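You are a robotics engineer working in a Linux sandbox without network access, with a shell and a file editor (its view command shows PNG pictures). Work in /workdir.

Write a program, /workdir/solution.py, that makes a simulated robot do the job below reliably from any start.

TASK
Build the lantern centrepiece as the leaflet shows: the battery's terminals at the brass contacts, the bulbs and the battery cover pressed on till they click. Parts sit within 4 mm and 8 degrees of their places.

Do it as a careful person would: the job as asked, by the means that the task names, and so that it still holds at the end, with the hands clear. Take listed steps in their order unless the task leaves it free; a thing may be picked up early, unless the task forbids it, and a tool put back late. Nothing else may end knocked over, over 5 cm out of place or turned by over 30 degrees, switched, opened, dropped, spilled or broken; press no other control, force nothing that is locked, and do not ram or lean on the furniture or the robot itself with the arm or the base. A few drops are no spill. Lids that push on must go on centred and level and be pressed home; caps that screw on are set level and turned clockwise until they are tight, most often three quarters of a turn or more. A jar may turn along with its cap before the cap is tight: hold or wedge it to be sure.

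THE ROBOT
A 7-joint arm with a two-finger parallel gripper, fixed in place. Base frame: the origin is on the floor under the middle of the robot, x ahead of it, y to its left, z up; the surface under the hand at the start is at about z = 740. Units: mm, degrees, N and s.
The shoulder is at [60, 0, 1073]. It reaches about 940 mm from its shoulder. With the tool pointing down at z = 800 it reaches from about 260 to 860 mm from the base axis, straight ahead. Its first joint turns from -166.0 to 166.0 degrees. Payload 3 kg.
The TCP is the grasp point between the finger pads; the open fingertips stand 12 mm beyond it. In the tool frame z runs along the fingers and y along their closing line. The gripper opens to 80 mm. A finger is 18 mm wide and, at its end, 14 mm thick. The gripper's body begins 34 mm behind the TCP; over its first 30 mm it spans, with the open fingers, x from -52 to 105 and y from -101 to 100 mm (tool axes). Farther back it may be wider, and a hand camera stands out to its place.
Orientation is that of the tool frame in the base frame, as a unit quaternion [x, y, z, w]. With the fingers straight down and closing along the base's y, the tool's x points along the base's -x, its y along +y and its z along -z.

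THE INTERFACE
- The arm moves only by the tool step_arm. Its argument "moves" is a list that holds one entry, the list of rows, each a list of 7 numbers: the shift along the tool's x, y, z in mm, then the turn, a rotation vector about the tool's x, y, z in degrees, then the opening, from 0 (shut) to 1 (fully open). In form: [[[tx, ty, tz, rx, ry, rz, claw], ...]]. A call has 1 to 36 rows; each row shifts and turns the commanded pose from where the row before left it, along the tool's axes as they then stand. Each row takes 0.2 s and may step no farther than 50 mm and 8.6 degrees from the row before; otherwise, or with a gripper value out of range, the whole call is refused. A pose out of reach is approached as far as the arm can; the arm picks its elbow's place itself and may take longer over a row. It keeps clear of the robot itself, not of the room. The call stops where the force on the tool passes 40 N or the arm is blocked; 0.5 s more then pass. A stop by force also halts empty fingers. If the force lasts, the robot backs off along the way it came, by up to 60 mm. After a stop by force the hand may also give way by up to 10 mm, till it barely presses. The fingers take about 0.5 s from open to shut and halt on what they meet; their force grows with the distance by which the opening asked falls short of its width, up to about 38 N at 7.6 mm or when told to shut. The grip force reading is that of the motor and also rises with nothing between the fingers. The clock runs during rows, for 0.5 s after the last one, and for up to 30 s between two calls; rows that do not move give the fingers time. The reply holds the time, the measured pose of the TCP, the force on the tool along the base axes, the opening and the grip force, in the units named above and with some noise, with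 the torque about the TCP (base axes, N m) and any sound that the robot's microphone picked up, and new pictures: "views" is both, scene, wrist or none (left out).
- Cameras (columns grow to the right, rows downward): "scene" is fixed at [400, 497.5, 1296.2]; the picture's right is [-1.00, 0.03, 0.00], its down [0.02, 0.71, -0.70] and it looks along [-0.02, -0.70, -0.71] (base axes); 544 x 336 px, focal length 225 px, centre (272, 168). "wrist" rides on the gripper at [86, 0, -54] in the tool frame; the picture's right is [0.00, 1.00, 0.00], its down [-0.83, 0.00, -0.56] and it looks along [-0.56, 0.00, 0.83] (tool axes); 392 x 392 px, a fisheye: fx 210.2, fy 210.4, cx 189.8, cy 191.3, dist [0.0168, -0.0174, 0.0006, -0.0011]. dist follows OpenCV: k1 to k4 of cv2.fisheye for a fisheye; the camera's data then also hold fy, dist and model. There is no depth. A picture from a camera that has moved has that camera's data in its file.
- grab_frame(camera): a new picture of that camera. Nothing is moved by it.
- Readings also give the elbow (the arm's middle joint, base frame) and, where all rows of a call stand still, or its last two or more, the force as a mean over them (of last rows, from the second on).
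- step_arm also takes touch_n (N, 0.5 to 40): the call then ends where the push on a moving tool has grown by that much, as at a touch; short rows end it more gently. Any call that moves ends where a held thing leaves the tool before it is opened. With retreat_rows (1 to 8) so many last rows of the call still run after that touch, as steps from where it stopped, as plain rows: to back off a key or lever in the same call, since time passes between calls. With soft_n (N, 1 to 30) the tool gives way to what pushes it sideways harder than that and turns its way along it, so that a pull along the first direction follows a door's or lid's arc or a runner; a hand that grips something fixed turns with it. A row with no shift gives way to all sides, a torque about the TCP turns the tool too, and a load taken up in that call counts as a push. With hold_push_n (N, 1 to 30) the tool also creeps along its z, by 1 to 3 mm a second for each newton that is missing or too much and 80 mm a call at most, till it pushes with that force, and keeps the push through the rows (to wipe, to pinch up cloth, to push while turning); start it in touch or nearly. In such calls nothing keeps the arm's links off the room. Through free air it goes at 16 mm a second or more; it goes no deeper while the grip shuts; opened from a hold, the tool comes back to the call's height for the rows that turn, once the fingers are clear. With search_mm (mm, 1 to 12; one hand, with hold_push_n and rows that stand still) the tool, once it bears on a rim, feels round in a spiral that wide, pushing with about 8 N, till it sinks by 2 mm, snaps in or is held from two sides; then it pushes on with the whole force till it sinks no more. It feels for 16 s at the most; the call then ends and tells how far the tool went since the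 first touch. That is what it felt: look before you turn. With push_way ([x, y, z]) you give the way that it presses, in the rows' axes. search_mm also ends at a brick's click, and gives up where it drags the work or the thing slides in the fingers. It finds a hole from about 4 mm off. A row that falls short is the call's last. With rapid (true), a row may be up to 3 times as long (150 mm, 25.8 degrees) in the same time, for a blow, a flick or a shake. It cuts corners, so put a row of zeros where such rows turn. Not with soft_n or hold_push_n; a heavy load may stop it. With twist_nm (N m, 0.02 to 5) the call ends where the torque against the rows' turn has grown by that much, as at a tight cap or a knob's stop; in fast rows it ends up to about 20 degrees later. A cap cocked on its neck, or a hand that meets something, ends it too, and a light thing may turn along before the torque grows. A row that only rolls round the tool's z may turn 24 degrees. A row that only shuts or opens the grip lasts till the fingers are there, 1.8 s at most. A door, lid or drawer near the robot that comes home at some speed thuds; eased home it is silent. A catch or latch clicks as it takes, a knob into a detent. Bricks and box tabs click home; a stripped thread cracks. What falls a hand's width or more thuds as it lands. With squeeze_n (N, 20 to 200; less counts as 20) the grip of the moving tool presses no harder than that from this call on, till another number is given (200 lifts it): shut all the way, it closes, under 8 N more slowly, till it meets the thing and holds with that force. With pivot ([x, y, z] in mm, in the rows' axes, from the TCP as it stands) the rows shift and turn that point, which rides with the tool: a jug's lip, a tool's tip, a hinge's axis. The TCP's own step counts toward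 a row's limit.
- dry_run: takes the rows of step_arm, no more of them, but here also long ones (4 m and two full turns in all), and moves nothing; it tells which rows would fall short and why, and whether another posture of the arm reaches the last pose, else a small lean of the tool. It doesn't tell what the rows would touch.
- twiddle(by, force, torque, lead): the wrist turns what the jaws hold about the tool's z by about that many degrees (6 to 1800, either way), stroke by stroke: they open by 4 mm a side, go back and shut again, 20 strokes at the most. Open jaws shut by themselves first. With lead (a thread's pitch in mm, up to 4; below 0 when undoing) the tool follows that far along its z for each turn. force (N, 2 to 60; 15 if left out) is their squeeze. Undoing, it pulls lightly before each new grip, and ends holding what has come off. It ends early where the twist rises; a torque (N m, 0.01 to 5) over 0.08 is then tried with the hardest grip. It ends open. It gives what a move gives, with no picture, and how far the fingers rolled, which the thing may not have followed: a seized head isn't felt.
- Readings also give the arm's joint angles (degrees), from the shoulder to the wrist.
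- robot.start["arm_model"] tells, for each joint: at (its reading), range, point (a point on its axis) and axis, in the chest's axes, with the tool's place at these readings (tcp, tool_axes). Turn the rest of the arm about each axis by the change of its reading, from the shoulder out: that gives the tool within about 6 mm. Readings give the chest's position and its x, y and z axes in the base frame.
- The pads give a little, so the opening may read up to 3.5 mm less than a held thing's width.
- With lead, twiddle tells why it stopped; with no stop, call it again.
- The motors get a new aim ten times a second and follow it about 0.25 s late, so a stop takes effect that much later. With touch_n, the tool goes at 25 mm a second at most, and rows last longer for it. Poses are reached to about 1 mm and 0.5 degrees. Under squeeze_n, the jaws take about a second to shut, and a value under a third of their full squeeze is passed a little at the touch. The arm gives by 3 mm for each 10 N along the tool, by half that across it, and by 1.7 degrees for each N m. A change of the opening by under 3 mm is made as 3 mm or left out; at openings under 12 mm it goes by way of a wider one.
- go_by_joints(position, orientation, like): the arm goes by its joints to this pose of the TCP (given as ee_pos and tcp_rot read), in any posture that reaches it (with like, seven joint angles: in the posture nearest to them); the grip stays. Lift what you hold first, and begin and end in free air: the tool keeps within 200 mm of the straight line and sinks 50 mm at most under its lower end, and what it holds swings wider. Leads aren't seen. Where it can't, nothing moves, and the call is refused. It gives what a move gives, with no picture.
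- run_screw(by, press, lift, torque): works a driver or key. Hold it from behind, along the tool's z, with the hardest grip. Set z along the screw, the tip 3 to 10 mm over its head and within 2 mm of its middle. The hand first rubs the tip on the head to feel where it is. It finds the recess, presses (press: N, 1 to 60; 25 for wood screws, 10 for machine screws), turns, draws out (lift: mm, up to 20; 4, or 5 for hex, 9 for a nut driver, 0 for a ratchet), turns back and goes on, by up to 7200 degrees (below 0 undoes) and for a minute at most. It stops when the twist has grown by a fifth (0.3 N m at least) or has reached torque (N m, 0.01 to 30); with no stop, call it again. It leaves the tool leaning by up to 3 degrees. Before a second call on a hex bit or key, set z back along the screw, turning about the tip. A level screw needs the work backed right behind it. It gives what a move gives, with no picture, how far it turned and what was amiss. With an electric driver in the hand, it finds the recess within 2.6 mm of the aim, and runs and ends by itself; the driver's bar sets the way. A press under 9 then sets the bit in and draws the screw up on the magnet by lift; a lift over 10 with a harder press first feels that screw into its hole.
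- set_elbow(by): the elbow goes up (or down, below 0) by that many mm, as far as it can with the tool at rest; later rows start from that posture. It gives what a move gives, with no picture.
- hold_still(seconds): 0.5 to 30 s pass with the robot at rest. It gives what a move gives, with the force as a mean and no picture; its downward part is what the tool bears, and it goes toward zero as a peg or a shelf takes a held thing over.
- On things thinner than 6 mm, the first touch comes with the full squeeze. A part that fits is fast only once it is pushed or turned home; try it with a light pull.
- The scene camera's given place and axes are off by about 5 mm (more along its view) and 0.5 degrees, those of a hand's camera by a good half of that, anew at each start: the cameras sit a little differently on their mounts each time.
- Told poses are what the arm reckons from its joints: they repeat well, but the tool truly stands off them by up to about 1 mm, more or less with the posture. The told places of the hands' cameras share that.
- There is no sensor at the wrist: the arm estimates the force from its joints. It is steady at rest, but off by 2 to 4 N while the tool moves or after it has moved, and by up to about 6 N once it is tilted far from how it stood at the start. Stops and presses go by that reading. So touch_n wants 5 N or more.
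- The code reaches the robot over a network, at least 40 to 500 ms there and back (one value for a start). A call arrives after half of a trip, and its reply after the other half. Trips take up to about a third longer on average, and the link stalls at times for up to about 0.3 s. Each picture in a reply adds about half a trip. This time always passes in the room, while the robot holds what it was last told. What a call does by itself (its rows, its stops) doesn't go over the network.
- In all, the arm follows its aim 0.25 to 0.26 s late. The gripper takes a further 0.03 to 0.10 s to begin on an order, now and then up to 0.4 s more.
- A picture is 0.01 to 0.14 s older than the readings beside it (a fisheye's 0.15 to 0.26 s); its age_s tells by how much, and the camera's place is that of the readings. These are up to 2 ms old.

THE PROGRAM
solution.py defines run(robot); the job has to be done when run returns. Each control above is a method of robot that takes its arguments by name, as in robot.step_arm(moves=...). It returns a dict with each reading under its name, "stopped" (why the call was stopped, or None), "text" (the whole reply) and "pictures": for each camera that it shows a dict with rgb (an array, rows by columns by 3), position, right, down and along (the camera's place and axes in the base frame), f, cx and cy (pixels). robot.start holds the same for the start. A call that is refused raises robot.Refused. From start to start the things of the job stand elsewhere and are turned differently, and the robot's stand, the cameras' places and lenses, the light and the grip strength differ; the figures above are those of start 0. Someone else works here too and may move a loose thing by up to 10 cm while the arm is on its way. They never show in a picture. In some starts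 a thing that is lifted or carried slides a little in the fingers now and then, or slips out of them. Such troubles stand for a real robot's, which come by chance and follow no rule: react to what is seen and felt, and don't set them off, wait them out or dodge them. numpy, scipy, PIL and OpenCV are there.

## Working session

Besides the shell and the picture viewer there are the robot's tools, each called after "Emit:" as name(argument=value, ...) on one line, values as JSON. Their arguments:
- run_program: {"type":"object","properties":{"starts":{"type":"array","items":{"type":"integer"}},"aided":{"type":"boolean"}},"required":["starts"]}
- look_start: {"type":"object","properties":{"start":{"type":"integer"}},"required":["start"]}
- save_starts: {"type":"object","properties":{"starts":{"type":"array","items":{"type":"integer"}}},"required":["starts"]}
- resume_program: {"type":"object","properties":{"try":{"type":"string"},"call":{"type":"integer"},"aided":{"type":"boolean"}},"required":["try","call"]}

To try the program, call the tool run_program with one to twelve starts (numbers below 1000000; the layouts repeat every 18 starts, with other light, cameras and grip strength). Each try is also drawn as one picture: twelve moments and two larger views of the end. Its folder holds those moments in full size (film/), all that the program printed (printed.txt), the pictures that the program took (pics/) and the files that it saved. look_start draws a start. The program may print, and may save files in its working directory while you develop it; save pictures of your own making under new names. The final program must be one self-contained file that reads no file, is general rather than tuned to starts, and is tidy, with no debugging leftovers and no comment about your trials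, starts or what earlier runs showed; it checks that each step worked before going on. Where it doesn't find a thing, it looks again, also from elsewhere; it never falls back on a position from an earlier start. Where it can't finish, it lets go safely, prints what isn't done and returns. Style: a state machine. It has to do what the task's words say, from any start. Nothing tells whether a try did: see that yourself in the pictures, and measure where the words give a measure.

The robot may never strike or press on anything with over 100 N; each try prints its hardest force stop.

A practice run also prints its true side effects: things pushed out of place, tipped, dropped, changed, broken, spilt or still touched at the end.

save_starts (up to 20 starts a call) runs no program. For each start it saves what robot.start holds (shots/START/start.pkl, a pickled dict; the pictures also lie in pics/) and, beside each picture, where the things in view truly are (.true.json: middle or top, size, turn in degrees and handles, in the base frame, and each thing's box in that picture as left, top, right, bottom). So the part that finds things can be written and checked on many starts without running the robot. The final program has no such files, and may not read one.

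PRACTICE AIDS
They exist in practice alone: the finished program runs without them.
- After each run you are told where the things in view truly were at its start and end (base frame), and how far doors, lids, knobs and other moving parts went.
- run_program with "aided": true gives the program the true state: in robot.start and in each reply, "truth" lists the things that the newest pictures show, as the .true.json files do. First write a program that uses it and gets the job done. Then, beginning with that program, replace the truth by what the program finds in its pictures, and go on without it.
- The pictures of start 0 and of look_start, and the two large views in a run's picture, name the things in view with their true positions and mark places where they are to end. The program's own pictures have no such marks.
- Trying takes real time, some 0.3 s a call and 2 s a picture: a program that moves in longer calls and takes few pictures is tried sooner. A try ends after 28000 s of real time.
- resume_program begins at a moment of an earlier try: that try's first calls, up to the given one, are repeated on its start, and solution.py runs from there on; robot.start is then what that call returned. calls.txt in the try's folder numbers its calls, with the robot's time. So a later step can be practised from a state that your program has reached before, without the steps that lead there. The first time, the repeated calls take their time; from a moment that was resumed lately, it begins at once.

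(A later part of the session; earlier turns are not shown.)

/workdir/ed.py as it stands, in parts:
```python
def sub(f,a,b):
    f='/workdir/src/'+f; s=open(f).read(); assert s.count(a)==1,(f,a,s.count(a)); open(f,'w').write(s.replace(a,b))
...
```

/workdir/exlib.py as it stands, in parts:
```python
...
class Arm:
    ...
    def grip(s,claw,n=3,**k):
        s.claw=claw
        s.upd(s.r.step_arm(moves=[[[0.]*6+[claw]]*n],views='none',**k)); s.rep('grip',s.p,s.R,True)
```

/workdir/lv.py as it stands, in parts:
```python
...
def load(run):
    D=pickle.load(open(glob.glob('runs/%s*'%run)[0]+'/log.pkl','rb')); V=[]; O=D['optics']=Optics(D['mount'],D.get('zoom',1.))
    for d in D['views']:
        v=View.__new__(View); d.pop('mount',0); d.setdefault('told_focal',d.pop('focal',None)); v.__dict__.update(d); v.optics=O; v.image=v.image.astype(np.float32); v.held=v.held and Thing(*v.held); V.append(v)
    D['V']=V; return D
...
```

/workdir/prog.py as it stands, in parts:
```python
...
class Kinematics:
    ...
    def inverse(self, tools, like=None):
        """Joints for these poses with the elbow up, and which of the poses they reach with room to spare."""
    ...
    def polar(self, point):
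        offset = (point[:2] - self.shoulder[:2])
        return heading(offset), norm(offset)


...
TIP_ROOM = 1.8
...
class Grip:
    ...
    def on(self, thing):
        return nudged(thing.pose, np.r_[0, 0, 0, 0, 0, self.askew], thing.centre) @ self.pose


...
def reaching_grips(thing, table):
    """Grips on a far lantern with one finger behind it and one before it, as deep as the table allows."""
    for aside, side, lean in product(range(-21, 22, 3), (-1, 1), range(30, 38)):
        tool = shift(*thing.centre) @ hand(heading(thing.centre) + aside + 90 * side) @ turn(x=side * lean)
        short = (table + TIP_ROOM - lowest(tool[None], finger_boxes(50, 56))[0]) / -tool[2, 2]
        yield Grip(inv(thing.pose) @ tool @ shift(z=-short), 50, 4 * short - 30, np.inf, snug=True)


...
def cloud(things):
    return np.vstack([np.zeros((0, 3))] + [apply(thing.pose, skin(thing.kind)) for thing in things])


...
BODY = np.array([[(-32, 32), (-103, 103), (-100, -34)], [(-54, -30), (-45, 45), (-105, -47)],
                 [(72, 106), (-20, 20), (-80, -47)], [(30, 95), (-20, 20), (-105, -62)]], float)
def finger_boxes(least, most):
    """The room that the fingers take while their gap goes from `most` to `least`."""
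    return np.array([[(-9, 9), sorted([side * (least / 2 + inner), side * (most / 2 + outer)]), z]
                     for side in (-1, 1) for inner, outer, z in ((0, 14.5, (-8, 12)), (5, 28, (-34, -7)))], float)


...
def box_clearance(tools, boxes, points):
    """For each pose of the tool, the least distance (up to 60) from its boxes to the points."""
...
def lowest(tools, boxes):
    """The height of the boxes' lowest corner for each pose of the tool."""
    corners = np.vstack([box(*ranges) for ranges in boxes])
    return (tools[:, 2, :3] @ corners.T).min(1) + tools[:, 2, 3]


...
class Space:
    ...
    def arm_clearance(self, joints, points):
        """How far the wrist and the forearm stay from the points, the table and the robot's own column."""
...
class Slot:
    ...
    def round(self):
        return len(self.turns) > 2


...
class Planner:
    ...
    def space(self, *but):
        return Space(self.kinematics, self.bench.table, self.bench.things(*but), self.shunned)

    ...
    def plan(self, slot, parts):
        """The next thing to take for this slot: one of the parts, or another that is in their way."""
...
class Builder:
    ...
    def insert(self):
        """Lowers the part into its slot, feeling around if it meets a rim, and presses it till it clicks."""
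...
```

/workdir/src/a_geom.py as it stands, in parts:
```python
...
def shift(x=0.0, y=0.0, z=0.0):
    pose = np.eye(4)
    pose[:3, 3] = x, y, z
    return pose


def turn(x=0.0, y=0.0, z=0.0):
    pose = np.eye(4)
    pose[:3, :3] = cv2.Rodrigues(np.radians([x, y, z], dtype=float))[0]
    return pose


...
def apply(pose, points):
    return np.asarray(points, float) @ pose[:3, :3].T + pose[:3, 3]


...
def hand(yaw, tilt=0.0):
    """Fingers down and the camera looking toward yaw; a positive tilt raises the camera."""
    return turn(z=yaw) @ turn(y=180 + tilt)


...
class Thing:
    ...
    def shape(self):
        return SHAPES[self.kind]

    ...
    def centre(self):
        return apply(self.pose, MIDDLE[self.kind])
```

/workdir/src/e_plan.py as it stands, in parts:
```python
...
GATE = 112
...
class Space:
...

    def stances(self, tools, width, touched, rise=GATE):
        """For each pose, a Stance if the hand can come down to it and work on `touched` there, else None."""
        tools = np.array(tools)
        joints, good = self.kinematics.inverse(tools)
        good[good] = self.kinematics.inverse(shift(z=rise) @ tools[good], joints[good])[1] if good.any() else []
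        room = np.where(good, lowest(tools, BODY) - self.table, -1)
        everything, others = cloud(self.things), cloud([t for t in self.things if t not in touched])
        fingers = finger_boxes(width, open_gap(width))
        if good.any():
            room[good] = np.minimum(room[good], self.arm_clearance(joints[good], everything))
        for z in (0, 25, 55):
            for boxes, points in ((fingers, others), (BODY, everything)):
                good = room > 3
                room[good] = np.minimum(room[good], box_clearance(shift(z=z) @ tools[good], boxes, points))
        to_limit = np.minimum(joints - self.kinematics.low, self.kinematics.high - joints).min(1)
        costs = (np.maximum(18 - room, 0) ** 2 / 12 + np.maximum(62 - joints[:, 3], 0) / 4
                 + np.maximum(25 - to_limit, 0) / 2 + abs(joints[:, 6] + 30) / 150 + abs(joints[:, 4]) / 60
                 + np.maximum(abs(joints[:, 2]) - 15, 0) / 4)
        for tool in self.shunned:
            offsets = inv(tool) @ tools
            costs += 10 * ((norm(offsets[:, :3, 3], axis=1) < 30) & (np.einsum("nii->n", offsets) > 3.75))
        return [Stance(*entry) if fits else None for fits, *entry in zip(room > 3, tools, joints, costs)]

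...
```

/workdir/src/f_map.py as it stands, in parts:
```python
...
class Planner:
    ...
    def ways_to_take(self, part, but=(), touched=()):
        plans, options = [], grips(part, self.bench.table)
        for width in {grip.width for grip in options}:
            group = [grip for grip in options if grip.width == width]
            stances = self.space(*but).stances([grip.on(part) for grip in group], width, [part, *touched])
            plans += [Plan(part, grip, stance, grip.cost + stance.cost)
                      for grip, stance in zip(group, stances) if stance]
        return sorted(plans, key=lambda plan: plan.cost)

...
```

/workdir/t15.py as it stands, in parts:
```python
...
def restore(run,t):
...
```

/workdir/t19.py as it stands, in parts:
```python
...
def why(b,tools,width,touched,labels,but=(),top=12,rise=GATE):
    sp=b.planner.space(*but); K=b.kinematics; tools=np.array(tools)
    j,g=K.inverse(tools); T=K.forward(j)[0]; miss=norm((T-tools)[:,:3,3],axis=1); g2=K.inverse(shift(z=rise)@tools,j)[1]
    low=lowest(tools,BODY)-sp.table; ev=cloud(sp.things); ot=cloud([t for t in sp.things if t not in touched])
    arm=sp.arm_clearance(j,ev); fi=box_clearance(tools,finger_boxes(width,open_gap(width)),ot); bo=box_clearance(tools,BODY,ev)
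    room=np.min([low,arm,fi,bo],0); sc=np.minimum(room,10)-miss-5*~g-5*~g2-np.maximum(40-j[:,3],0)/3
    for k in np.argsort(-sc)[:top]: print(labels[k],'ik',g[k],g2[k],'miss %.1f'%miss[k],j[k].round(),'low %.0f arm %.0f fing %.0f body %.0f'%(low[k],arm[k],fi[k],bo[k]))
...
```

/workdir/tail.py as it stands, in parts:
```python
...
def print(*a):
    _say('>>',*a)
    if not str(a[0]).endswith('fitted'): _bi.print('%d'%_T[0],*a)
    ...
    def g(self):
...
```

```bash
cd /workdir && cat src/g_job.py
```

```text
# ---------------------------------------------------------------- the job

class State(Enum):
    SURVEY = auto()
    CALIBRATE = auto()
    CHOOSE = auto()
    SEARCH = auto()
    APPROACH = auto()
    GRASP = auto()
    CARRY = auto()
    INSERT = auto()
    CHECK = auto()
    PRESS = auto()
    PUT_ASIDE = auto()
    RECOVER = auto()
    INSPECT = auto()
    GIVE_UP = auto()
    DONE = auto()


class Builder:
    """The state machine; each state is a method that returns the next state."""

    def __init__(self, robot):
        self.arm, self.kinematics, self.bench = Arm(robot), Kinematics(robot.start), Bench()
        self.planner = Planner(self.kinematics, self.bench)
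        self.optics, self.views = Optics(MOUNT), []
        self.slot = self.plan = self.stance = None
        self.as_grasped, self.held_width = None, 0.0
        self.suspect_spot, self.doubted = None, set()
        self.surveys = self.searches = self.troubles = 0

    def run(self):
        state = State.SURVEY
        while state is not State.DONE:
            try:
                state = getattr(self, state.name.lower())()
            except Trouble as trouble:
                print(f"{state.name.lower()}: {trouble}")
                self.troubles += 1
                state = State.RECOVER if self.troubles < 25 else State.GIVE_UP
        undone = [f"{slot.kind} not fitted" if not slot.part else f"no click from a {slot.kind}"
                  for slot in self.bench.slots if not slot.part or slot.needs_click and not slot.clicked]
        print("Not done: " + ", ".join(undone) if undone else "The centrepiece is built.")

    # ---- moving

    def check_hold(self):
        held = self.bench.held
        if held and self.arm.gap < self.held_width - max(4, 0.15 * self.held_width):
            self.bench.held = None
            raise Trouble(f"the {held.kind} is no longer between the fingers")

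    def feel(self, goal, pace, **options):
        """A straight move that may end at a touch; tells whether it went all the way."""
        free = self.arm.slide(goal, pace, **options)
        self.check_hold()
        return free

    def slide(self, goal, pace=25, **options):
        """A straight move through free air."""
        for _ in range(2):
            if not self.feel(goal, pace, **options):
                raise Trouble(f"the hand was stopped: {self.arm.stopped}")
            if norm(goal[:3, 3] - self.arm.pose[:3, 3]) < 4:
                return
        raise Trouble("the hand fell short of its aim")

    def rise(self, by, pace=25):
        self.slide(shift(z=by) @ self.arm.pose, pace)

    def travel(self, stance, above=0.0):
        """Takes the hand over everything to a point above the stance."""
        goal = replace(stance, tool=shift(z=above) @ stance.tool)
        first, swing, last = self.planner.space().route(
            self.arm.pose, self.arm.joints, goal, self.arm.gap, self.bench.held)
        if norm(first[:3, 3] - self.arm.pose[:3, 3]) > 5:
            self.slide(first, 35)
        stops = np.linspace(swing[0], swing[-1], int(abs(swing[-1] - swing[0])[:6].max() // 40) + 2)
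        for start, end in zip(stops, stops[1:]):
            tools = self.kinematics.forward(np.linspace(start, end, 5)[1:])[0]
            if not self.arm.swing(tools[-1], end):
                for tool in tools:
                    self.slide(tool)
            self.check_hold()
            if self.arm.stopped:
                raise Trouble(f"the arm was stopped: {self.arm.stopped}")
        if norm(last[:3, 3] - goal.tool[:3, 3]) > 1:
            self.slide(goal.tool, 30)

    def push(self, limit):
        """Pushes straight down until there is a click or the force is reached, then takes the load off."""
        clicks = self.arm.clicks
        for _ in range(16):
            if self.arm.clicks > clicks or self.arm.force[2] > limit:
                break
            self.arm.sink(1.2)
            if self.arm.stopped:
                break
        for _ in range(4):
            if self.arm.force[2] > 5:
                self.arm.sink(-0.28 * (self.arm.force[2] - 2))
        self.check_hold()

    def let_go(self):
        self.bench.held = None
        self.arm.jaws(self.plan.grip.opening)

    # ---- looking

    def look(self):
        picture = self.arm.picture()
        self.check_hold()
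        return View(picture, self.arm.gap, self.optics, self.bench.held)

    def views_from(self, tools):
        views = []
        for stance in filter(None, self.planner.space().stances(tools, 61, (), rise=0) if tools else ()):
            self.travel(stance)
            views.append(self.look())
        return views

    def lookout(self, bearing, radius, height, tilt):
        return self.kinematics.around_shoulder(bearing, radius, self.bench.table + height) @ hand(0, tilt)

    def views_around(self, spot):
        """Pictures of a spot and its surroundings from three places, other ones for each search."""
        bearing, radius = self.kinematics.polar(spot)
        radius = np.clip(radius - 20 - 50 * (self.searches % 2), 360, 690)
        aside = np.degrees((85 + 35 * (self.searches % 3)) / radius)
        return self.views_from([self.lookout(bearing + side * aside, radius + out, 235, 10 if radius < 600 else 0)
                                for side, out in ((-1, 0), (0, -45), (1, 0))])

    def sweep(self):
        """Pictures of the whole table: an inner ring, then an outer one wherever the table reaches that far."""
        offset, nearer = (0, 0.5, -0.3)[self.surveys % 3], 35 * (self.surveys % 2)
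        self.surveys += 1
        views = self.views_from([self.lookout(25 * (k + offset), 470 - nearer, 260, 10) for k in range(-3, 4)])
        if self.bench.white is None:
            self.bench.white = table_colour(views)
        inner = [self.bench.overview(view) for view in views]
        bearings = [bearing for bearing in 15 * (np.arange(6, -7, -1) + offset) if any(
            overview.shows_table_at(self.kinematics.around_shoulder(bearing, radius, 0)[:3, 3])
            for overview in inner for radius in (620, 690))]
        return views + self.views_from([self.lookout(bearing, 690 - nearer, 290, 0) for bearing in bearings])

    def doubt(self, thing):
        print(f"the {thing.kind} is not where it was seen")
        self.suspect_spot = thing.centre
        self.doubted.add(thing)
        return State.SEARCH

    def moved_neighbour(self, overview, spot):
        """A loose thing near the spot that the picture should show but does not, or None."""
        for thing in self.bench.loose:
            near = thing not in self.doubted and norm(thing.centre - spot) < 220
            if near and overview.sees(thing, self.bench.things(thing)):
                if self.bench.found_again(thing, overview) is None:
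                    return thing
        return None

    def settle(self, part, pose):
        """Takes over a newly measured place on the table; a standing round part keeps its old turn."""
        if part.kind not in ANGULAR and part.pose[2, 2] > 0.8:
            pose = shift(*(pose - part.pose)[:3, 3]) @ part.pose
        part.pose = slid(part.pose, pose)

    def measure_hold(self, view):
        """Finds how the held part sits in the fingers; tells whether it has slid there."""
        expected = Thing(self.bench.held.kind, self.as_grasped)
        pose, share = locate_in_hand(expected, view)
        lower = sagged_in_hand(expected, view, share)
        if lower is not None:
            print(f"the {expected.kind} has slid in the fingers")
            self.as_grasped = pose = lower
        self.bench.held, view.held = Thing(expected.kind, pose), Thing(expected.kind, view.tool @ pose)
        return lower is not None

    # ---- states

    def survey(self):
        """Looks over the table for the leaflet and the foot."""
        bench = self.bench
        if self.surveys > 2:
            return State.GIVE_UP
        self.arm.jaws(80)
        self.views = self.sweep()
        overviews = [bench.overview(view) for view in self.views]
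        bench.leaflet = bench.leaflet or find_leaflet(overviews)
        bench.foot = next(iter(find_things(overviews, bench.things(bench.foot), ["foot"])), None)
        return State.CALIBRATE if bench.foot else State.SURVEY

    def calibrate(self):
        """Looks at the foot from all sides to learn how the camera sits, then maps the parts."""
        bench = self.bench
        bearing, _ = self.kinematics.polar(bench.foot.centre)
        views = self.views_from([
            shift(*bench.foot.centre[:2], bench.table + height) @ turn(z=bearing + yaw) @ shift(out) @ hand(0, tilt)
            for yaw, tilt, out, height in ((-90, 20, 10, 170), (0, 0, 50, 180), (80, 20, 10, 170), (170, 0, 50, 180))])
        if len(views) < 2:
            return State.SURVEY
        mount, zoom, pose, share = calibrate(bench.foot, views)
        if share < 0.5:
            return State.SURVEY
        self.optics.mount, self.optics.zoom = mount, zoom * self.optics.zoom
        bench.foot.pose, bench.table = pose, pose[2, 3]
        bench.take_stock(views + self.views)
        if bench.unaccounted():
            bench.take_stock(self.views + self.sweep())
        return State.CHOOSE

    def choose(self):
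        """Takes up the next step of the leaflet."""
        self.slot = next((slot for slot in self.bench.slots if not slot.part), None)
        if not self.slot:
            return State.INSPECT
        parts = [thing for thing in self.bench.loose if thing.kind == self.slot.kind]
        self.slot.tries += 1
        if self.slot.tries > 10:
            return State.GIVE_UP
        self.plan = self.planner.plan(self.slot, parts) if parts else None
        return State.APPROACH if self.plan else State.SEARCH

    def search(self):
        """Looks again: around the spot where something has changed, and over the whole table if need be."""
        self.searches += 1
        if self.searches > 25:
            return State.GIVE_UP
        views = []
        if self.suspect_spot is not None:
            views, self.suspect_spot = self.views_around(self.suspect_spot), None
            self.bench.take_stock(views)
        if not views or self.bench.unaccounted() - Counter(["holder"]):
            self.bench.take_stock(views + self.sweep())
        if self.bench.held:
            return State.PUT_ASIDE if self.plan.aside else State.CARRY
        return State.CHOOSE

    def approach(self):
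        """Goes over the part and makes sure that it and its neighbours are still where they were."""
        bench, part, grip = self.bench, self.plan.part, self.plan.grip
        self.stance = self.plan.stance
        if self.arm.gap < 60:
            self.arm.jaws(70)
        self.travel(self.stance, GATE)
        high = bench.overview(self.look())
        pose = bench.found_again(part, high, 0.25 if part in self.doubted else 0.45)
        moved = part if pose is None else self.moved_neighbour(high, part.centre)
        if not moved:
            self.settle(part, pose)
            self.arm.opening = grip.opening / 80
            self.slide(shift(z=38) @ grip.on(part))
            pose, shares = locate(part, [high.view, self.look()], (2, 2, 0.5, 0, 0, 4), bench.things(part))
            if shares[1] > max(0.2, 0.45 * shares[0]):
                self.settle(part, pose)
                return State.GRASP
            self.rise(GATE - 38)
        if moved in (None, part):
            self.planner.shunned.append(self.stance.tool)
        return self.doubt(moved or part)

    def grasp(self):
        """Closes the fingers on the part and lifts it."""
        part, grip = self.plan.part, self.plan.grip
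        goal = grip.on(part)
        self.slide(goal @ shift(z=-16) if grip.snug else shift(z=4) @ goal, 5, touch_n=9)
        if not self.feel(goal, 2, touch_n=9):
            self.arm.sink(-1)
        self.arm.jaws(0, squeeze_n=20)
        if part.kind not in LANTERNS:
            self.arm.jaws(0, squeeze_n=200)
        if abs(self.arm.gap - grip.width) > 3.5:
            raise Trouble(f"the fingers did not close on the {part.kind}")
        along = (inv(self.arm.pose) @ goal)[:3, 3]
        self.as_grasped, self.held_width = shift(along[0], 0, along[2]) @ inv(grip.pose), self.arm.gap
        self.bench.held = Thing(part.kind, self.as_grasped)
        self.bench.loose.remove(part)
        self.doubted.clear()
        self.rise(15, 8)
        self.rise(GATE - 15)
        self.measure_hold(self.look())
        return State.PUT_ASIDE if self.plan.aside else State.CARRY

    def carry(self):
        """Brings the part over its slot and looks whether anything has moved meanwhile."""
        bench = self.bench
        self.stance = self.planner.fitting_stance(self.slot, bench.held, self.held_width)
        if not self.stance:
            return State.PUT_ASIDE
        self.travel(self.stance, self.slot.entry + 45)
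        self.views = [self.look()]
        if self.measure_hold(self.views[0]):
            return State.CARRY
        if not bench.follow_foot(self.views) and bench.foot not in self.doubted:
            return self.doubt(bench.foot)
        moved = self.moved_neighbour(bench.overview(self.views[0]), self.stance.tool[:3, 3])
        return self.doubt(moved) if moved else State.INSERT

    def aim(self):
        """The tool's pose, near the chosen stance, in which the held part sits in its slot."""
        target, held = self.bench.target(self.slot, self.views), self.bench.held
        if target is None:
            raise Trouble(f"the {self.slot.stem.kind} is not seen in its hole")
        spin = heading((inv(target) @ self.stance.tool @ held.pose)[:3, 0])
        return target @ turn(z=spin if self.slot.round else 180 * round(spin / 180)) @ inv(held.pose)

    def insert(self):
        """Lowers the part into its slot, feeling around if it meets a rim, and presses it till it clicks."""
        slot = self.slot
        self.slide(shift(z=slot.entry + 12) @ self.aim(), 12)
        self.views.append(self.look())
        if self.measure_hold(self.views[-1]):
            self.rise(33)
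            return State.CARRY
        if not self.bench.follow_foot(self.views[-1:]) and self.bench.foot not in self.doubted:
            self.rise(33)
            return self.doubt(self.bench.foot)
        goal = self.aim()
        stop = self.planner.release_height(goal)
        sideways = turn(z=heading(goal[:3, 1]))[:2, :2]
        for offset in [(0, 0), (0, 1.5), (0, -1.5), (1.3, 0), (-1.3, 0), (0, 3), (0, -3),
                       *product((1.5, -1.5), (1.8, -1.8))]:
            if self.try_to_seat(shift(*sideways @ offset) @ goal, stop):
                self.let_go()
                slot.part = Thing(slot.kind, self.bench.seat(slot))
                self.rise(40, 10)
                return State.CHECK
        print(f"the {slot.kind} does not go in")
        self.planner.shunned.append(self.stance.tool)
        self.rise(slot.entry + 45)
        return State.PUT_ASIDE

    def try_to_seat(self, goal, stop):
        """Goes straight down toward the goal, to `stop` mm over it at most; tells whether the part is in."""
        slot, clicks = self.slot, self.arm.clicks
        for height in (5, 2.5, 1.5):
            self.feel(shift(z=slot.entry + height) @ goal, 4)
        for _ in range(2):
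            self.feel(shift(z=stop or -4) @ goal, 1.5, touch_n=12 if slot.kind in HEAD_TOP else 7)
            short = self.arm.pose[2, 3] - goal[2, 3] - stop
            if slot.needs_click or not 2.5 < short < slot.entry - stop - 3:
                break
        if slot.needs_click and short < 5 and self.arm.clicks == clicks:
            self.push(28)
        slot.clicked, slot.presses = self.arm.clicks > clicks, 0
        if slot.kind == "cover":
            return slot.clicked
        return short < max(0.4 * (slot.entry - stop), 5 * slot.needs_click)

    def check(self):
        """Looks whether the part sits right down in its slot."""
        bench, slot = self.bench, self.slot
        view = self.look()
        self.rise(45)
        bench.follow_foot([view])
        proud = bench.standing_proud(slot, [view])
        if proud is None:
            proud = bench.standing_proud(slot, self.views_around(bench.seat(slot)[:3, 3]))
        if proud is None:
            part, slot.part = slot.part, None
            return self.doubt(part)
        if (not slot.clicked if slot.needs_click else proud > 3.5) and slot.presses < 3:
            return State.PRESS
        print(f"{slot.kind} fitted")
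        return State.CHOOSE

    def press(self):
        """Presses the part home with the closed fingertips."""
        slot, clicks = self.slot, self.arm.clicks
        print(f"pressing the {slot.kind} home")
        slot.presses += 1
        self.stance = self.planner.pressing_stance(slot)
        if not self.stance:
            return State.CHOOSE
        self.arm.jaws(0)
        self.travel(self.stance, 60)
        self.slide(shift(z=14) @ self.stance.tool)
        self.feel(shift(z=-4) @ self.stance.tool, 1.5, touch_n=7)
        if self.arm.clicks == clicks:
            self.push(24 + 4 * slot.presses if slot.needs_click else 10)
        slot.clicked |= self.arm.clicks > clicks
        self.rise(30, 10)
        self.arm.jaws(60)
        return State.CHECK

    def put_aside(self):
        """Sets the held part down on a free spot, from where it can be taken better."""
        bench, tilt = self.bench, self.plan.grip.set_down
        self.plan.aside = True
        if tilt is None:
            self.stance = self.planner.parking_stance(self.slot, self.held_width)
        else:
            self.stance = self.planner.tipping_stance(tilt, self.held_width)
        if not self.stance:
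            return State.GIVE_UP
        self.travel(self.stance, GATE - 25)
        view = self.look()
        if self.measure_hold(view):
            return State.PUT_ASIDE
        moved = self.moved_neighbour(bench.overview(view), self.stance.tool[:3, 3])
        if moved:
            return self.doubt(moved)
        part = Thing(bench.held.kind, self.stance.tool @ bench.held.pose)
        self.slide(shift(z=14) @ self.stance.tool)
        self.feel(shift(z=-3) @ self.stance.tool, 1, touch_n=6)
        self.let_go()
        self.rise(40, 10)
        self.rise(GATE - 40)
        print(f"{part.kind} put aside")
        if tilt is not None:
            self.suspect_spot = part.centre
            return State.SEARCH
        bench.loose.append(part)
        return State.CHOOSE

    def get_clear(self):
        if not self.bench.held:
            self.arm.jaws(max(self.arm.gap, self.plan.grip.opening if self.plan else 80))
        self.arm.slide(shift(z=max(self.bench.table + 190 - self.arm.pose[2, 3], 20)) @ self.arm.pose, 15)

    def recover(self):
        """Gets the hand clear after a mishap, so as to look at what has changed."""
        self.suspect_spot = self.arm.pose[:3, 3]
        if self.stance:
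            self.planner.shunned.append(self.stance.tool)
        self.get_clear()
        return State.SEARCH if self.slot else State.SURVEY

    def inspect(self):
        """A last look at the lanterns and the cover, with the hand clear."""
        bench = self.bench
        self.arm.jaws(80)
        views = self.views_around(bench.foot.centre)
        bench.follow_foot(views)
        for slot in bench.slots:
            if slot.kind in LANTERNS + ("cover",) and slot.tries < 4:
                in_sight = [view for view in views if edges_in_sight(slot.part, view, bench.things(slot.part)) > 25]
                if in_sight and bench.standing_proud(slot, in_sight) is None:
                    part, slot.part = slot.part, None
                    return self.doubt(part)
        return State.DONE

    def give_up(self):
        """Sets down whatever is still held and takes the hand away."""
        if self.bench.held:
            try:
                self.put_aside()
            except Trouble as trouble:
                print(f"give_up: {trouble}")
        if self.bench.held:
            self.arm.slide(shift(z=self.bench.table - self.arm.pose[2, 3]) @ self.arm.pose, 4, touch_n=6)
            self.let_go()
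        self.get_clear()
        return State.DONE


def run(robot):
    Builder(robot).run()
```

Emit:
resume_program(try="016_start55", call=656, aided=true)

```text
start 55: the program ran to its end; ended at 1593 s after 527 calls; force stops 0; side effects: none; picture: runs/017_start55/film.png
truly, at the start (base frame, mm): oak centrepiece foot middle [597.0, 66.0, 754.0], turned -92.0 degrees; short stem middle [549.0, 276.0, 769.0], turned -105.0 degrees; small white lantern middle [738.0, -287.0, 763.0], turned 17.0 degrees; medium stem middle [706.0, -7.0, 781.0], turned -62.0 degrees; small yellow lantern middle [493.0, -202.0, 763.0], turned 14.0 degrees; long stem middle [648.0, 482.0, 794.0], turned 137.0 degrees; small red lantern middle [658.0, -167.0, 763.0], turned 67.0 degrees; medium stem middle [664.0, 423.0, 781.0], turned -165.0 degrees; small yellow lantern middle [937.0, -166.0, 763.0], turned 59.0 degrees; short stem middle [492.0, 36.0, 769.0], turned 27.0 degrees; small white lantern middle [496.0, -370.0, 763.0], turned -151.0 degrees; block battery middle [755.0, -88.0, 748.0], turned -84.0 degrees; lantern bulb middle [501.0, 212.0, 748.0], turned 142.0 degrees; lantern bulb middle [392.0, 246.0, 748.0], turned 113.0 degrees; lantern bulb middle [569.0, 329.0, 748.0], turned 28.0 degrees; lantern bulb middle [622.0, 292.0, 748.0], turned 123.0 degrees
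truly, at the end (base frame, mm): oak centrepiece foot middle [597.0, 66.0, 754.0], turned -92.0 degrees; small white lantern middle [633.0, 205.0, 821.0], turned 73.0 degrees; medium stem middle [630.0, 135.0, 789.0], turned -50.0 degrees; small yellow lantern middle [630.0, 135.0, 846.0], turned 70.0 degrees; long stem middle [627.0, 65.0, 802.0], turned 108.0 degrees; small red lantern middle [658.0, -167.0, 763.0], turned 67.0 degrees; medium stem middle [625.0, -5.0, 789.0], turned 135.0 degrees; small yellow lantern middle [937.0, -166.0, 763.0], turned 59.0 degrees; small white lantern middle [622.0, -75.0, 821.0], turned -76.0 degrees; lantern bulb middle [627.0, 65.0, 863.0], turned -30.0 degrees; battery cover middle [574.0, 67.0, 776.0], turned -92.0 degrees
```

```bash
cd /workdir && cat runs/017_start55/printed.txt | head -40; cat lg.sh; head -70 runs/017_start55/log.txt | cut -c1-200
```

```text
#!/bin/sh
# lg.sh RUN from to : log excerpt
awk -v a=$2 -v b=$3 '$1+0>=a && $1+0<=b' runs/$1/log.txt | sed -e 's/: the force on the tool changed by as much as was asked; the commanded pose now lies on the row.s line, as far along as the tool got \[\]//' -e 's/  */ /g' -e 's/-0\.00 /0 /g; s/ 0\.00/ 0/g; s/-0\.00\]/0]/' | cut -c1-${4:-170}
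 925.4 CHOOSE call 1 
 925.4 SEARCH call 1 yellow lantern
 991.2    loc follow_foot foot [3, 4, 12] [-0.01 -0.09 0.16 0.00 -0.00 -0.02] sup [0.80 0.77 0.73]
 991.2    map foot[596 66 754] leaflet[911 99 874] yellow lantern[936 -165 763] red lantern[657 -167 763] holder[719 360 750] battery[574 68 756] cover[574 67 777] short stem[631 205 777] short stem[6
 991.2 CHOOSE call 36 yellow lantern
 991.2 SEARCH call 36 yellow lantern
1057.5    loc follow_foot foot [19, 20, 28, 29] [-0.07 0.11 0.27 0.00 0.00 0.04] sup [0.75 0.79 0.74 0.80]
1057.5    map foot[596 66 754] leaflet[911 99 874] yellow lantern[936 -166 763] red lantern[657 -166 763] holder[719 360 750] battery[574 68 756] cover[574 67 777] short stem[631 205 777] short stem[6
1057.5 CHOOSE call 72 yellow lantern
1057.5 SEARCH call 72 yellow lantern
1121.2    loc follow_foot foot [37, 38, 45, 46] [0.07 -0.14 0.26 0.00 -0.00 -0.02] sup [0.78 0.78 0.66 0.77]
1121.2    map foot[596 66 754] leaflet[911 99 874] yellow lantern[937 -166 763] red lantern[657 -167 763] holder[719 360 750] battery[574 68 756] cover[574 66 777] short stem[631 205 777] short stem[6
1121.2 CHOOSE call 107 yellow lantern
1121.2 SEARCH call 107 yellow lantern
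1187.4    loc follow_foot foot [54, 55, 62, 63] [0.35 -0.01 0.04 0.00 0.00 -0.01] sup [0.80 0.77 0.80 0.72]
1187.4    map foot[597 66 754] leaflet[911 99 874] yellow lantern[936 -165 763] red lantern[657 -167 763] holder[719 360 750] battery[574 68 756] cover[574 66 777] short stem[632 205 777] short stem[6
1187.4 CHOOSE call 143 yellow lantern
1187.4 SEARCH call 143 yellow lantern
1253.8    loc follow_foot foot [70, 71, 79] [-0.21 0.18 0.33 0.00 -0.00 -0.01] sup [0.77 0.78 0.72]
1253.8    map foot[596 66 754] leaflet[911 99 874] yellow lantern[937 -166 763] red lantern[657 -167 763] holder[719 360 750] battery[574 68 756] cover[574 67 777] short stem[632 205 777] short stem[6
1253.8 CHOOSE call 178 yellow lantern
1253.8 SEARCH call 178 yellow lantern
1320.4    loc follow_foot foot [88, 89, 96, 97] [0.00 -0.13 0.21 0.00 0.00 0.01] sup [0.79 0.79 0.68 0.76]
1320.4    map foot[596 66 754] leaflet[911 99 874] yellow lantern[936 -166 763] red lantern[657 -167 763] holder[719 360 750] battery[574 68 756] cover[574 67 777] short stem[631 205 777] short stem[6
1320.4 CHOOSE call 214 yellow lantern
1320.4 SEARCH call 214 yellow lantern
1387.0    loc follow_foot foot [105, 106, 114] [0.01 -0.05 0.15 0.00 -0.00 -0.01] sup [0.79 0.76 0.69]
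1387.0    map foot[596 66 754] leaflet[911 99 874] yellow lantern[936 -166 763] red lantern[657 -167 763] holder[719 360 750] battery[574 68 756] cover[574 66 777] short stem[632 205 777] short stem[6
1387.0 CHOOSE call 249 yellow lantern
1387.0 SEARCH call 249 yellow lantern
1452.5    loc follow_foot foot [121, 122, 130, 131] [-0.25 0.21 0.27 0.00 0.00 0.04] sup [0.76 0.79 0.74 0.77]
1452.5    map foot[596 66 754] leaflet[911 99 874] yellow lantern[937 -166 763] red lantern[657 -167 763] holder[719 360 750] battery[574 68 756] cover[574 67 777] short stem[631 205 777] short stem[6
1452.5 CHOOSE call 285 yellow lantern
1452.5 SEARCH call 285 yellow lantern
1518.8    loc follow_foot foot [139, 140, 147, 148] [-0.03 -0.19 0.48 0.00 -0.00 -0.01] sup [0.80 0.78 0.68 0.74]
1518.8    map foot[596 66 754] leaflet[911 99 874] yellow lantern[936 -166 763] red lantern[657 -166 763] holder[719 360 750] battery[574 68 756] cover[574 66 777] short stem[631 205 777] short stem[6
1518.8 CHOOSE call 320 yellow lantern
1518.8 SEARCH call 320 yellow lantern
1587.3    loc follow_foot foot [155, 156, 157, 164] [0.33 0.31 0.25 0.00 0.00 -0.04] sup [0.67 0.80 0.78 0.79]
1587.3    map foot[596 66 754] leaflet[911 99 874] yellow lantern[936 -165 763] red lantern[657 -166 763] holder[719 360 750] battery[574 68 756] cover[574 67 777] short stem[632 205 777] short stem[6
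1587.3 CHOOSE call 356 yellow lantern
1587.3 GIVE_UP call 356 yellow lantern
1592.7 >> Not done: yellow lantern not fitted, red lantern not fitted
```

```bash
cd /workdir && cat t36.py; cat t15.py; cat mkresume.py
```

```text
from t19 import *
b=setup(19); B=b.bench; K=b.kinematics
L=max([t for t in B.loose if t.kind=='yellow lantern'],key=lambda t:norm(t.centre[:2])); L.pose[2,3]=740
G=list(reaching_grips(L,740)); print(G[0].on(L))
why(b,[g.on(L) for g in G],48,[L],['%.1f z%s'%((g.cost+30)/4,g.on(L)[:3,2]) for g in G],but=[t for t in B.loose if 'lantern' not in t.kind and t.kind!='holder'],top=8)
print([(round(p.cost),round((p.grip.cost+30)/4,1)) for p in b.planner.ways_to_take(L,[t for t in B.loose if t is not L])])
from lv import *
class R: pass
def restore(run,t):
    D=load(run); s=int(run.split('start')[1]); r=R(); r.start=pickle.load(open(f'shots/{s%18}/start.pkl','rb')); b=Builder(r); B=b.bench; B.table=D['table']; b.optics=D['optics']; B.white=D['white']
    st=[e for e in D['log'] if e[0]=='state' and e[1]<=t][-1]; W=[Thing(*w) for w in st[3]]; B.foot,B.leaflet=W[:2]; B.held=st[4] and Thing(*st[4])
    for w in W[2:]:
        sl=[q for q in B.slots if q.kind==w.kind and not q.part and norm(B.seat(q)[:3,3]-w.pose[:3,3])<6]
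        if sl: sl[0].part=w
        else: B.loose.append(w)
    g=np.vstack([cloud([Thing(*w) for w in e[3]])[:,:2] for e in [e for e in D['log'] if e[0]=='state'][1:3]]); B.ground=g[ConvexHull(g).vertices]
    a=[e for e in D['log'] if e[0]=='arm' and e[1]<=t][-1]; b.arm.pose,b.arm.gap,b.arm.joints=a[2],a[4],a[5]; b.held_width=a[4]
    b.slot=next((q for q in B.slots if not q.part),None)
    return b,D
"""mkresume.py RUN t : writes resume.py, a dev tail that takes up the map of that run at its last CHOOSE before t"""
from t15 import *
import re,base64
run,t=sys.argv[1],float(sys.argv[2])
t=[float(l.split()[0]) for l in open(f'runs/{run}/log.txt') if len(l.split())>1 and l.split()[1]=='CHOOSE' and float(l.split()[0])<=t][-1]
b,D=restore(run,t+.01); B=b.bench; s=int(run.split('start')[1]); S=pickle.load(open(f'shots/{s%18}/start.pkl','rb')); S={k:S[k] for k in('arm_model','chest position','chest axes')}
P=lambda x:(x.kind,x.pose.tolist())
st=dict(start=S,mount=D['mount'].tolist(),zoom=float(D.get('zoom',1)),table=float(B.table),white=B.white.tolist(),ground=B.ground.tolist(),foot=P(B.foot),leaflet=P(B.leaflet),loose=[P(x) for x in B.loose],slots=[q.part and P(q.part) for q in B.slots])
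open('resume.py','w').write('\n_ST=%r\n'%st+'''
_init=Builder.__init__
def _i(self,robot):
    robot.start.update(_ST['start']); _init(self,robot); B=self.bench; T=lambda w:Thing(w[0],np.array(w[1]))
    self.optics=Optics(np.array(_ST['mount']),_ST['zoom']); B.table=_ST['table']; B.white=np.array(_ST['white']); B.ground=np.array(_ST['ground'])
    B.foot,B.leaflet,B.loose=T(_ST['foot']),T(_ST['leaflet']),[T(w) for w in _ST['loose']]; self.arm.opening=self.arm.gap/80
    for q,w in zip(B.slots,_ST['slots']): q.part=w and T(w); q.clicked=bool(w)
Builder.__init__=_i
Builder.survey=lambda self:State.CHOOSE
''')
L=[l for l in open(f'runs/{run}/calls.txt')]; print(t); print(''.join([l[:100].rstrip()+'\n' for l in L if re.search(r'\b%d\.\d\b'%int(t),l[:40])]))
```

```bash
cd /workdir && export OMP_NUM_THREADS=1 OPENBLAS_NUM_THREADS=1 && cat t19.py | head -40; cat > t37.py <<'E'
from t15 import *
from t19 import why
b,D=restore('016_start55',925.5); B=b.bench
print([(t.kind,t.centre.round()) for t in B.loose], b.slot.kind)
L=[t for t in B.loose if t.kind=='yellow lantern'][0]
G=list(reaching_grips(L,B.table))
why(b,[g.on(L) for g in G],50,[L],['%.1f z%s'%((g.cost+30)/4,g.on(L)[:3,2].round(2)) for g in G],but=[],top=10)
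print(b.planner.plan(b.slot,[L]))
E
python3 t37.py
```

```text
from t10 import *
def why(b,tools,width,touched,labels,but=(),top=12,rise=GATE):
    sp=b.planner.space(*but); K=b.kinematics; tools=np.array(tools)
    j,g=K.inverse(tools); T=K.forward(j)[0]; miss=norm((T-tools)[:,:3,3],axis=1); g2=K.inverse(shift(z=rise)@tools,j)[1]
    low=lowest(tools,BODY)-sp.table; ev=cloud(sp.things); ot=cloud([t for t in sp.things if t not in touched])
    arm=sp.arm_clearance(j,ev); fi=box_clearance(tools,finger_boxes(width,open_gap(width)),ot); bo=box_clearance(tools,BODY,ev)
    room=np.min([low,arm,fi,bo],0); sc=np.minimum(room,10)-miss-5*~g-5*~g2-np.maximum(40-j[:,3],0)/3
    for k in np.argsort(-sc)[:top]: print(labels[k],'ik',g[k],g2[k],'miss %.1f'%miss[k],j[k].round(),'low %.0f arm %.0f fing %.0f body %.0f'%(low[k],arm[k],fi[k],bo[k]))
if __name__=='__main__':
    b=setup(19); B=b.bench
    L=max([t for t in B.loose if t.kind=='yellow lantern'],key=lambda t:norm(t.centre[:2])); print(L.centre,b.kinematics.polar(L.centre),b.kinematics.low,b.kinematics.high)
    be=b.kinematics.polar(L.centre)[0]
    lab=list(product((-15,0,15,165,180,195),(-60,-55,-50,-45,40,45,50,55,60),(0,6),(23.5,28)))
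    why(b,[shift(*L.pose[:3,3])@shift(z=z)@hand(be+y,t)@shift(z=-s) for y,t,s,z in lab],51,[L],lab,but=[t for t in B.loose if 'lantern' not in t.kind and t.kind!='holder'])
    b=setup(35); B=b.bench
    L=max([t for t in B.loose if t.kind=='bulb'],key=lambda t:norm(t.centre[:2]-(60,0))); be=b.kinematics.polar(L.centre); print(L.centre,be,heading(L.pose[:3,2])-be[0])
    G=grips(L,B.table)
    why(b,[L.pose@g.pose for g in G],28,[L],[(g.width,tilt(L.pose@g.pose)) for g in G],but=[t for t in B.loose if t.kind in HEAD_TOP])
    print([(t.kind,(t.centre-L.centre).round()) for t in B.things() if norm(t.centre-L.centre)<250])
[('yellow lantern', array([ 937., -166.,  763.])), ('red lantern', array([ 657., -167.,  763.])), ('holder', array([719., 360., 750.]))] yellow lantern
16.9 z[ 0.6   0.05 -0.8 ] ik True True miss 0.0 [ -13.   82.    4.   40.   18.   23. -123.] low 2 arm 16 fing 44 body 2
16.9 z[ 0.6   0.08 -0.8 ] ik True True miss 0.0 [ -13.   83.    4.   38.   21.   25. -128.] low 2 arm 19 fing 42 body 4
16.9 z[ 0.6   0.02 -0.8 ] ik True True miss 0.0 [ -12.   82.    4.   41.   15.   21. -117.] low 2 arm 14 fing 46 body 1
16.1 z[ 0.59  0.02 -0.81] ik True True miss 0.0 [ -12.   83.    3.   39.   14.   24. -116.] low 3 arm 15 fing 46 body 1
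16.1 z[ 0.59  0.05 -0.81] ik True True miss 0.0 [ -13.   84.    3.   37.   17.   26. -121.] low 3 arm 17 fing 44 body 2
16.1 z[ 0.58  0.08 -0.81] ik True True miss 0.0 [ -13.   85.    4.   35.   19.   28. -126.] low 3 arm 19 fing 42 body 3
16.9 z[ 0.59  0.11 -0.8 ] ik True True miss 0.0 [ -13.   85.    4.   35.   23.   28. -132.] low 2 arm 21 fing 40 body 5
16.1 z[ 0.57 -0.13 -0.81] ik True True miss 0.0 [-10.  82.  -1.  42.  -3.  21.  95.] low 3 arm 1 fing 27 body 0
16.9 z[ 0.59 -0.14 -0.8 ] ik True True miss 0.0 [-10.  81.  -1.  44.  -3.  18. -85.] low 2 arm 2 fing 27 body 0
16.9 z[ 0.59 -0.1  -0.8 ] ik True True miss 0.0 [-11.  81.   0.  44.   1.  18.  88.] low 2 arm 6 fing 31 body 0
None
```

```bash
cd /workdir && export OMP_NUM_THREADS=1 OPENBLAS_NUM_THREADS=1 && cat > t38.py <<'E'
from t15 import *
import time
b,D=restore('016_start55',925.5); B=b.bench; K=b.kinematics
L=[t for t in B.loose if t.kind=='yellow lantern'][0]
be=K.polar(L.centre)[0]
lab=[];T=[]
for az,lean,roll in product(range(-30,41,10),range(28,56,3),range(0,360,10)):
    tool=shift(*L.centre)@hand(be+az,-lean)@turn(z=roll)
    short=max(0,(B.table+TIP_ROOM-lowest(tool[None],finger_boxes(50,60))[0])/-tool[2,2], (B.table+5-lowest(tool[None],BODY)[0])/-tool[2,2])
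    if short<17: lab.append((az,lean,roll,round(short,1))); T.append(tool@shift(z=-short))
T=np.array(T); print(len(T)); t=time.time()
j,g=K.inverse(T); sp=b.planner.space(L); ev=cloud(sp.things)
idx=np.flatnonzero(g); print(len(idx))
arm=sp.arm_clearance(j[idx],ev); fi=box_clearance(T[idx],finger_boxes(50,64),ev); bo=box_clearance(T[idx],BODY,ev); own=box_clearance(T[idx],BODY,cloud([L]))
room=np.min([arm,fi,bo],0)
for k in sorted(np.flatnonzero(room>3),key=lambda k:lab[idx[k]][3]-min(room[k],15)/2)[:40]: print(lab[idx[k]],j[idx[k]].round(),'arm %.0f fing %.0f body %.0f own %.0f'%(arm[k],fi[k],bo[k],own[k]))
E
python3 t38.py
```

```text
1264
119
```

```bash
cd /workdir && export OMP_NUM_THREADS=1 OPENBLAS_NUM_THREADS=1 && cat >> t38.py <<'E'
for k in np.argsort(-room)[:30]: print(lab[idx[k]],j[idx[k]].round(),'arm %.0f fing %.0f body %.0f own %.0f'%(arm[k],fi[k],bo[k],own[k]))
print(B.leaflet.pose.round(2), apply(B.leaflet.pose,B.leaflet.shape[0].corners).round())
E
python3 t38.py; grep -o '"name": "leaflet[^}]*}' shots/1/pics/*scene.true.json | head -2; python3 -c "
import json,glob
for f in glob.glob('shots/1/pics/*.true.json'):
    d=json.load(open(f))
    d=d if isinstance(d,list) else d.get('things',d)
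    for t in d:
        if 'leaf' in str(t) or 'yellow' in str(t): print(t)
"
```

```text
1264
119
(0, 34, 70, np.float64(16.4)) [-11.  83.  -0.  38.   0.  25.  70.] arm 3 fing 31 body 0 own 24
(0, 34, 80, np.float64(16.4)) [-11.  83.  -0.  38.   0.  25.  80.] arm 3 fing 40 body 0 own 25
(0, 34, 90, np.float64(15.8)) [-11.  84.  -0.  38.   0.  25.  90.] arm 3 fing 31 body 0 own 24
(0, 34, 100, np.float64(16.4)) [-10.  83.  -1.  38.   1.  25. 100.] arm 3 fing 22 body 0 own 25
(0, 34, 110, np.float64(16.4)) [ -7.  84.  -8.  38.  13.  25. 105.] arm 3 fing 13 body 0 own 24
(0, 34, 120, np.float64(14.9)) [ -5.  86. -15.  35.  22.  27. 113.] arm 2 fing 6 body 0 own 23
(0, 34, 240, np.float64(14.9)) [ -11.   84.   -0.   36.    0.   25. -120.] arm 2 fing 21 body 0 own 23
(0, 34, 250, np.float64(16.4)) [ -11.   83.   -0.   38.    0.   25. -110.] arm 3 fing 31 body 0 own 24
(0, 34, 260, np.float64(16.4)) [ -11.   83.   -0.   38.    0.   25. -100.] arm 3 fing 40 body 0 own 25
(0, 34, 270, np.float64(15.8)) [-11.  83.  -0.  38.   0.  25. -90.] arm 3 fing 31 body 0 own 24
(0, 34, 280, np.float64(16.4)) [-11.  83.   0.  38.  -0.  25. -80.] arm 3 fing 22 body 0 own 25
(0, 34, 290, np.float64(16.4)) [-11.  83.   0.  38.  -0.  25. -70.] arm 3 fing 13 body 0 own 24
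(0, 34, 300, np.float64(14.9)) [-11.  84.   0.  36.  -0.  25. -60.] arm 2 fing 6 body 0 own 23
(0, 37, 0, np.float64(9.7)) [-11.  86.  -0.  36.   0.  21.  -0.] arm 1 fing 0 body 0 own 18
(0, 37, 10, np.float64(11.1)) [-11.  84.  -0.  38.   0.  21.  10.] arm 2 fing 0 body 0 own 19
(0, 37, 20, np.float64(10.0)) [-11.  85.  -0.  37.   0.  21.  20.] arm 1 fing 0 body 0 own 18
(0, 34, 60, np.float64(14.9)) [-11.  84.  -0.  36.   0.  25.  60.] arm 2 fing 21 body 0 own 23
(10, 34, 90, np.float64(15.8)) [-12.  85.   2.  35.  10.  27.  71.] arm 14 fing 44 body 0 own 24
(10, 34, 80, np.float64(16.4)) [-12.  84.   2.  36.  10.  27.  61.] arm 15 fing 37 body 0 own 25
(10, 34, 70, np.float64(16.4)) [-12.  84.   2.  36.  10.  27.  51.] arm 14 fing 27 body 0 own 24
(10, 34, 100, np.float64(16.4)) [-12.  84.   2.  36.  10.  27.  81.] arm 15 fing 34 body 0 own 25
(10, 34, 240, np.float64(14.9)) [ -12.   86.    2.   34.   10.   28. -139.] arm 14 fing 18 body 0 own 23
(10, 34, 120, np.float64(14.9)) [-11.  86.  -0.  33.  12.  28. 100.] arm 14 fing 15 body 0 own 23
(10, 34, 110, np.float64(16.4)) [-12.  84.   2.  36.  10.  27.  91.] arm 14 fing 24 body 0 own 24
(10, 34, 260, np.float64(16.4)) [ -12.   84.    2.   36.   10.   27. -119.] arm 15 fing 37 body 0 own 25
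(10, 34, 270, np.float64(15.8)) [ -12.   85.    2.   35.   10.   27. -109.] arm 14 fing 44 body 0 own 24
(10, 34, 280, np.float64(16.4)) [-12.  84.   2.  36.  10.  27. -99.] arm 15 fing 34 body 0 own 25
(0, 37, 350, np.float64(11.1)) [-11.  84.   0.  38.  -0.  20. -10.] arm 2 fing 0 body 0 own 19
(0, 37, 340, np.float64(10.0)) [-11.  85.   0.  37.  -0.  21. -20.] arm 1 fing 0 body 0 own 18
(0, 37, 320, np.float64(11.6)) [-11.  84.   0.  39.  -1.  20. -40.] arm 2 fing 0 body 0 own 20
[[  0.02   1.    -0.   816.17]
 [ -1.     0.02  -0.    97.22]
 [ -0.     0.     1.   741.27]
 [  0.     0.     0.     1.  ]] [[ 812.  307.  741.]
 [1002.  311.  741.]
 [ 820. -113.  741.]
 [1010. -109.  741.]
 [ 965.  310. 1006.]
 [1002.  311. 1006.]
 [ 973. -110. 1006.]
 [1010. -109. 1006.]]
{'name': 'small yellow lantern', 'centre': [493.0, -202.0, 763.0], 'size': [53.0, 53.0, 47.0], 'yaw': 14.0, 'tilt': 0, 'foot_top_z': [740.0, 787.0], 'box': [-41, 165, -23, 188]}
{'name': 'small yellow lantern', 'centre': [937.0, -166.0, 763.0], 'size': [53.0, 53.0, 47.0], 'yaw': 59.0, 'tilt': 0, 'foot_top_z': [740.0, 787.0], 'box': [32, 278, 40, 291]}
{'name': 'small yellow lantern', 'centre': [493.0, -202.0, 763.0], 'size': [53.0, 53.0, 47.0], 'yaw': 14.0, 'tilt': 0, 'foot_top_z': [740.0, 787.0], 'box': [363, 212, 382, 230]}
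{'name': 'small yellow lantern', 'centre': [937.0, -166.0, 763.0], 'size': [53.0, 53.0, 47.0], 'yaw': 59.0, 'tilt': 0, 'foot_top_z': [740.0, 787.0], 'box': [449, 177, 468, 191]}
```

```bash
cd /workdir && export OMP_NUM_THREADS=1 OPENBLAS_NUM_THREADS=1 && cat > /tmp/e.py <<'E'
import sys; sys.path.insert(0,'/workdir')
from ed import *
f='e_plan.py'
sub(f,'def stances(self, tools, width, touched, rise=GATE):','def stances(self, tools, width, touched, rise=GATE, margin=3.0):')
sub(f,'good = room > 3\n','good = room > margin\n')
sub(f,'zip(room > 3, tools','zip(room > margin, tools')
f='f_map.py'
sub(f,'''            stances = self.space(*but).stances([grip.on(part) for grip in group], width, [part, *touched])
''','''            stances = self.space(*but).stances([grip.on(part) for grip in group], width, [part, *touched],
                                               margin=0.5 if group[0].snug else 3)
''')
E
cat ed.py; python3 /tmp/e.py && ./build.sh tail.py resume.py && cat >> t37.py <<'E'
for p in b.planner.ways_to_take(L)[:8]: print(round(p.cost),(p.grip.cost+30)/4,p.stance.tool[:3,2].round(2),p.stance.joints.round())
E
python3 t37.py | tail -12 | cut -c1-200
```

```text
def sub(f,a,b):
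    f='/workdir/src/'+f; s=open(f).read(); assert s.count(a)==1,(f,a,s.count(a)); open(f,'w').write(s.replace(a,b))
def between(f,a,b,new):
    f='/workdir/src/'+f; s=open(f).read(); i=s.index(a); j=s.index(b,i) if b else len(s); open(f,'w').write(s[:i]+new+s[j:])
       [ 0.  ,  0.  ,  0.  ,  1.  ]]), width=50, cost=np.float64(31.07204719115581), fitting_cost=inf, askew=0.0, set_down=None, snug=True), stance=Stance(tool=array([[   0.09,   -0.82,    0.57,  927.
       [  -1.  ,   -0.07,    0.05, -166.37],
       [  -0.  ,   -0.57,   -0.82,  775.97],
       [   0.  ,    0.  ,    0.  ,    1.  ]]), joints=array([ -12.45,   85.63,    2.96,   33.32,   15.51,   28.4 , -119.57]), cost=np.float64(35.693768521250966)), cost=np.float64(80.95638359058316), 
67 15.268011797788953 [ 0.57  0.05 -0.82] [ -12.   86.    3.   33.   16.   28. -120.]
67 15.268011797788953 [ 0.57  0.02 -0.82] [ -12.   84.    3.   36.   13.   26. -115.]
68 16.05538232848233 [ 0.59  0.05 -0.81] [ -13.   84.    3.   37.   17.   26. -121.]
68 16.055382328482327 [ 0.58  0.08 -0.81] [ -13.   85.    4.   35.   19.   28. -126.]
69 16.05538232848233 [ 0.59  0.02 -0.81] [ -12.   83.    3.   39.   14.   24. -116.]
70 16.854703347378667 [ 0.6   0.05 -0.8 ] [ -13.   82.    4.   40.   18.   23. -123.]
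70 16.854703347378663 [ 0.6   0.08 -0.8 ] [ -13.   83.    4.   38.   21.   25. -128.]
71 16.854703347378667 [ 0.6   0.02 -0.8 ] [ -12.   82.    4.   41.   15.   21. -117.]
```

Emit:
resume_program(try="016_start55", call=656, aided=true)

```text
start 55: the program ran to its end; ended at 1075 s after 94 calls; force stops 0; side effects: none; picture: runs/018_start55/film.png
truly, at the start (base frame, mm): oak centrepiece foot middle [597.0, 66.0, 754.0], turned -92.0 degrees; short stem middle [549.0, 276.0, 769.0], turned -105.0 degrees; small white lantern middle [738.0, -287.0, 763.0], turned 17.0 degrees; medium stem middle [706.0, -7.0, 781.0], turned -62.0 degrees; small yellow lantern middle [493.0, -202.0, 763.0], turned 14.0 degrees; long stem middle [648.0, 482.0, 794.0], turned 137.0 degrees; small red lantern middle [658.0, -167.0, 763.0], turned 67.0 degrees; medium stem middle [664.0, 423.0, 781.0], turned -165.0 degrees; small yellow lantern middle [937.0, -166.0, 763.0], turned 59.0 degrees; short stem middle [492.0, 36.0, 769.0], turned 27.0 degrees; small white lantern middle [496.0, -370.0, 763.0], turned -151.0 degrees; block battery middle [755.0, -88.0, 748.0], turned -84.0 degrees; lantern bulb middle [501.0, 212.0, 748.0], turned 142.0 degrees; lantern bulb middle [392.0, 246.0, 748.0], turned 113.0 degrees; lantern bulb middle [569.0, 329.0, 748.0], turned 28.0 degrees; lantern bulb middle [622.0, 292.0, 748.0], turned 123.0 degrees
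truly, at the end (base frame, mm): oak centrepiece foot middle [597.0, 66.0, 754.0], turned -92.0 degrees; short stem middle [622.0, -75.0, 777.0], turned -155.0 degrees; small white lantern middle [633.0, 205.0, 821.0], turned 73.0 degrees; medium stem middle [630.0, 135.0, 789.0], turned -50.0 degrees; small yellow lantern middle [630.0, 135.0, 846.0], turned 70.0 degrees; long stem middle [627.0, 65.0, 802.0], turned 108.0 degrees; small red lantern middle [627.0, 65.0, 871.0], turned 154.0 degrees; medium stem middle [625.0, -5.0, 789.0], turned 135.0 degrees; small yellow lantern middle [625.0, -6.0, 846.0], turned -95.0 degrees; small white lantern middle [622.0, -75.0, 821.0], turned -76.0 degrees; battery cover middle [574.0, 67.0, 776.0], turned -92.0 degrees; stem holder middle [720.0, 360.0, 750.0], turned -90.0 degrees; leaflet middle [914.0, 103.0, 873.0], turned -89.0 degrees
978 yellow lantern put aside
1074 The centrepiece is built.
```

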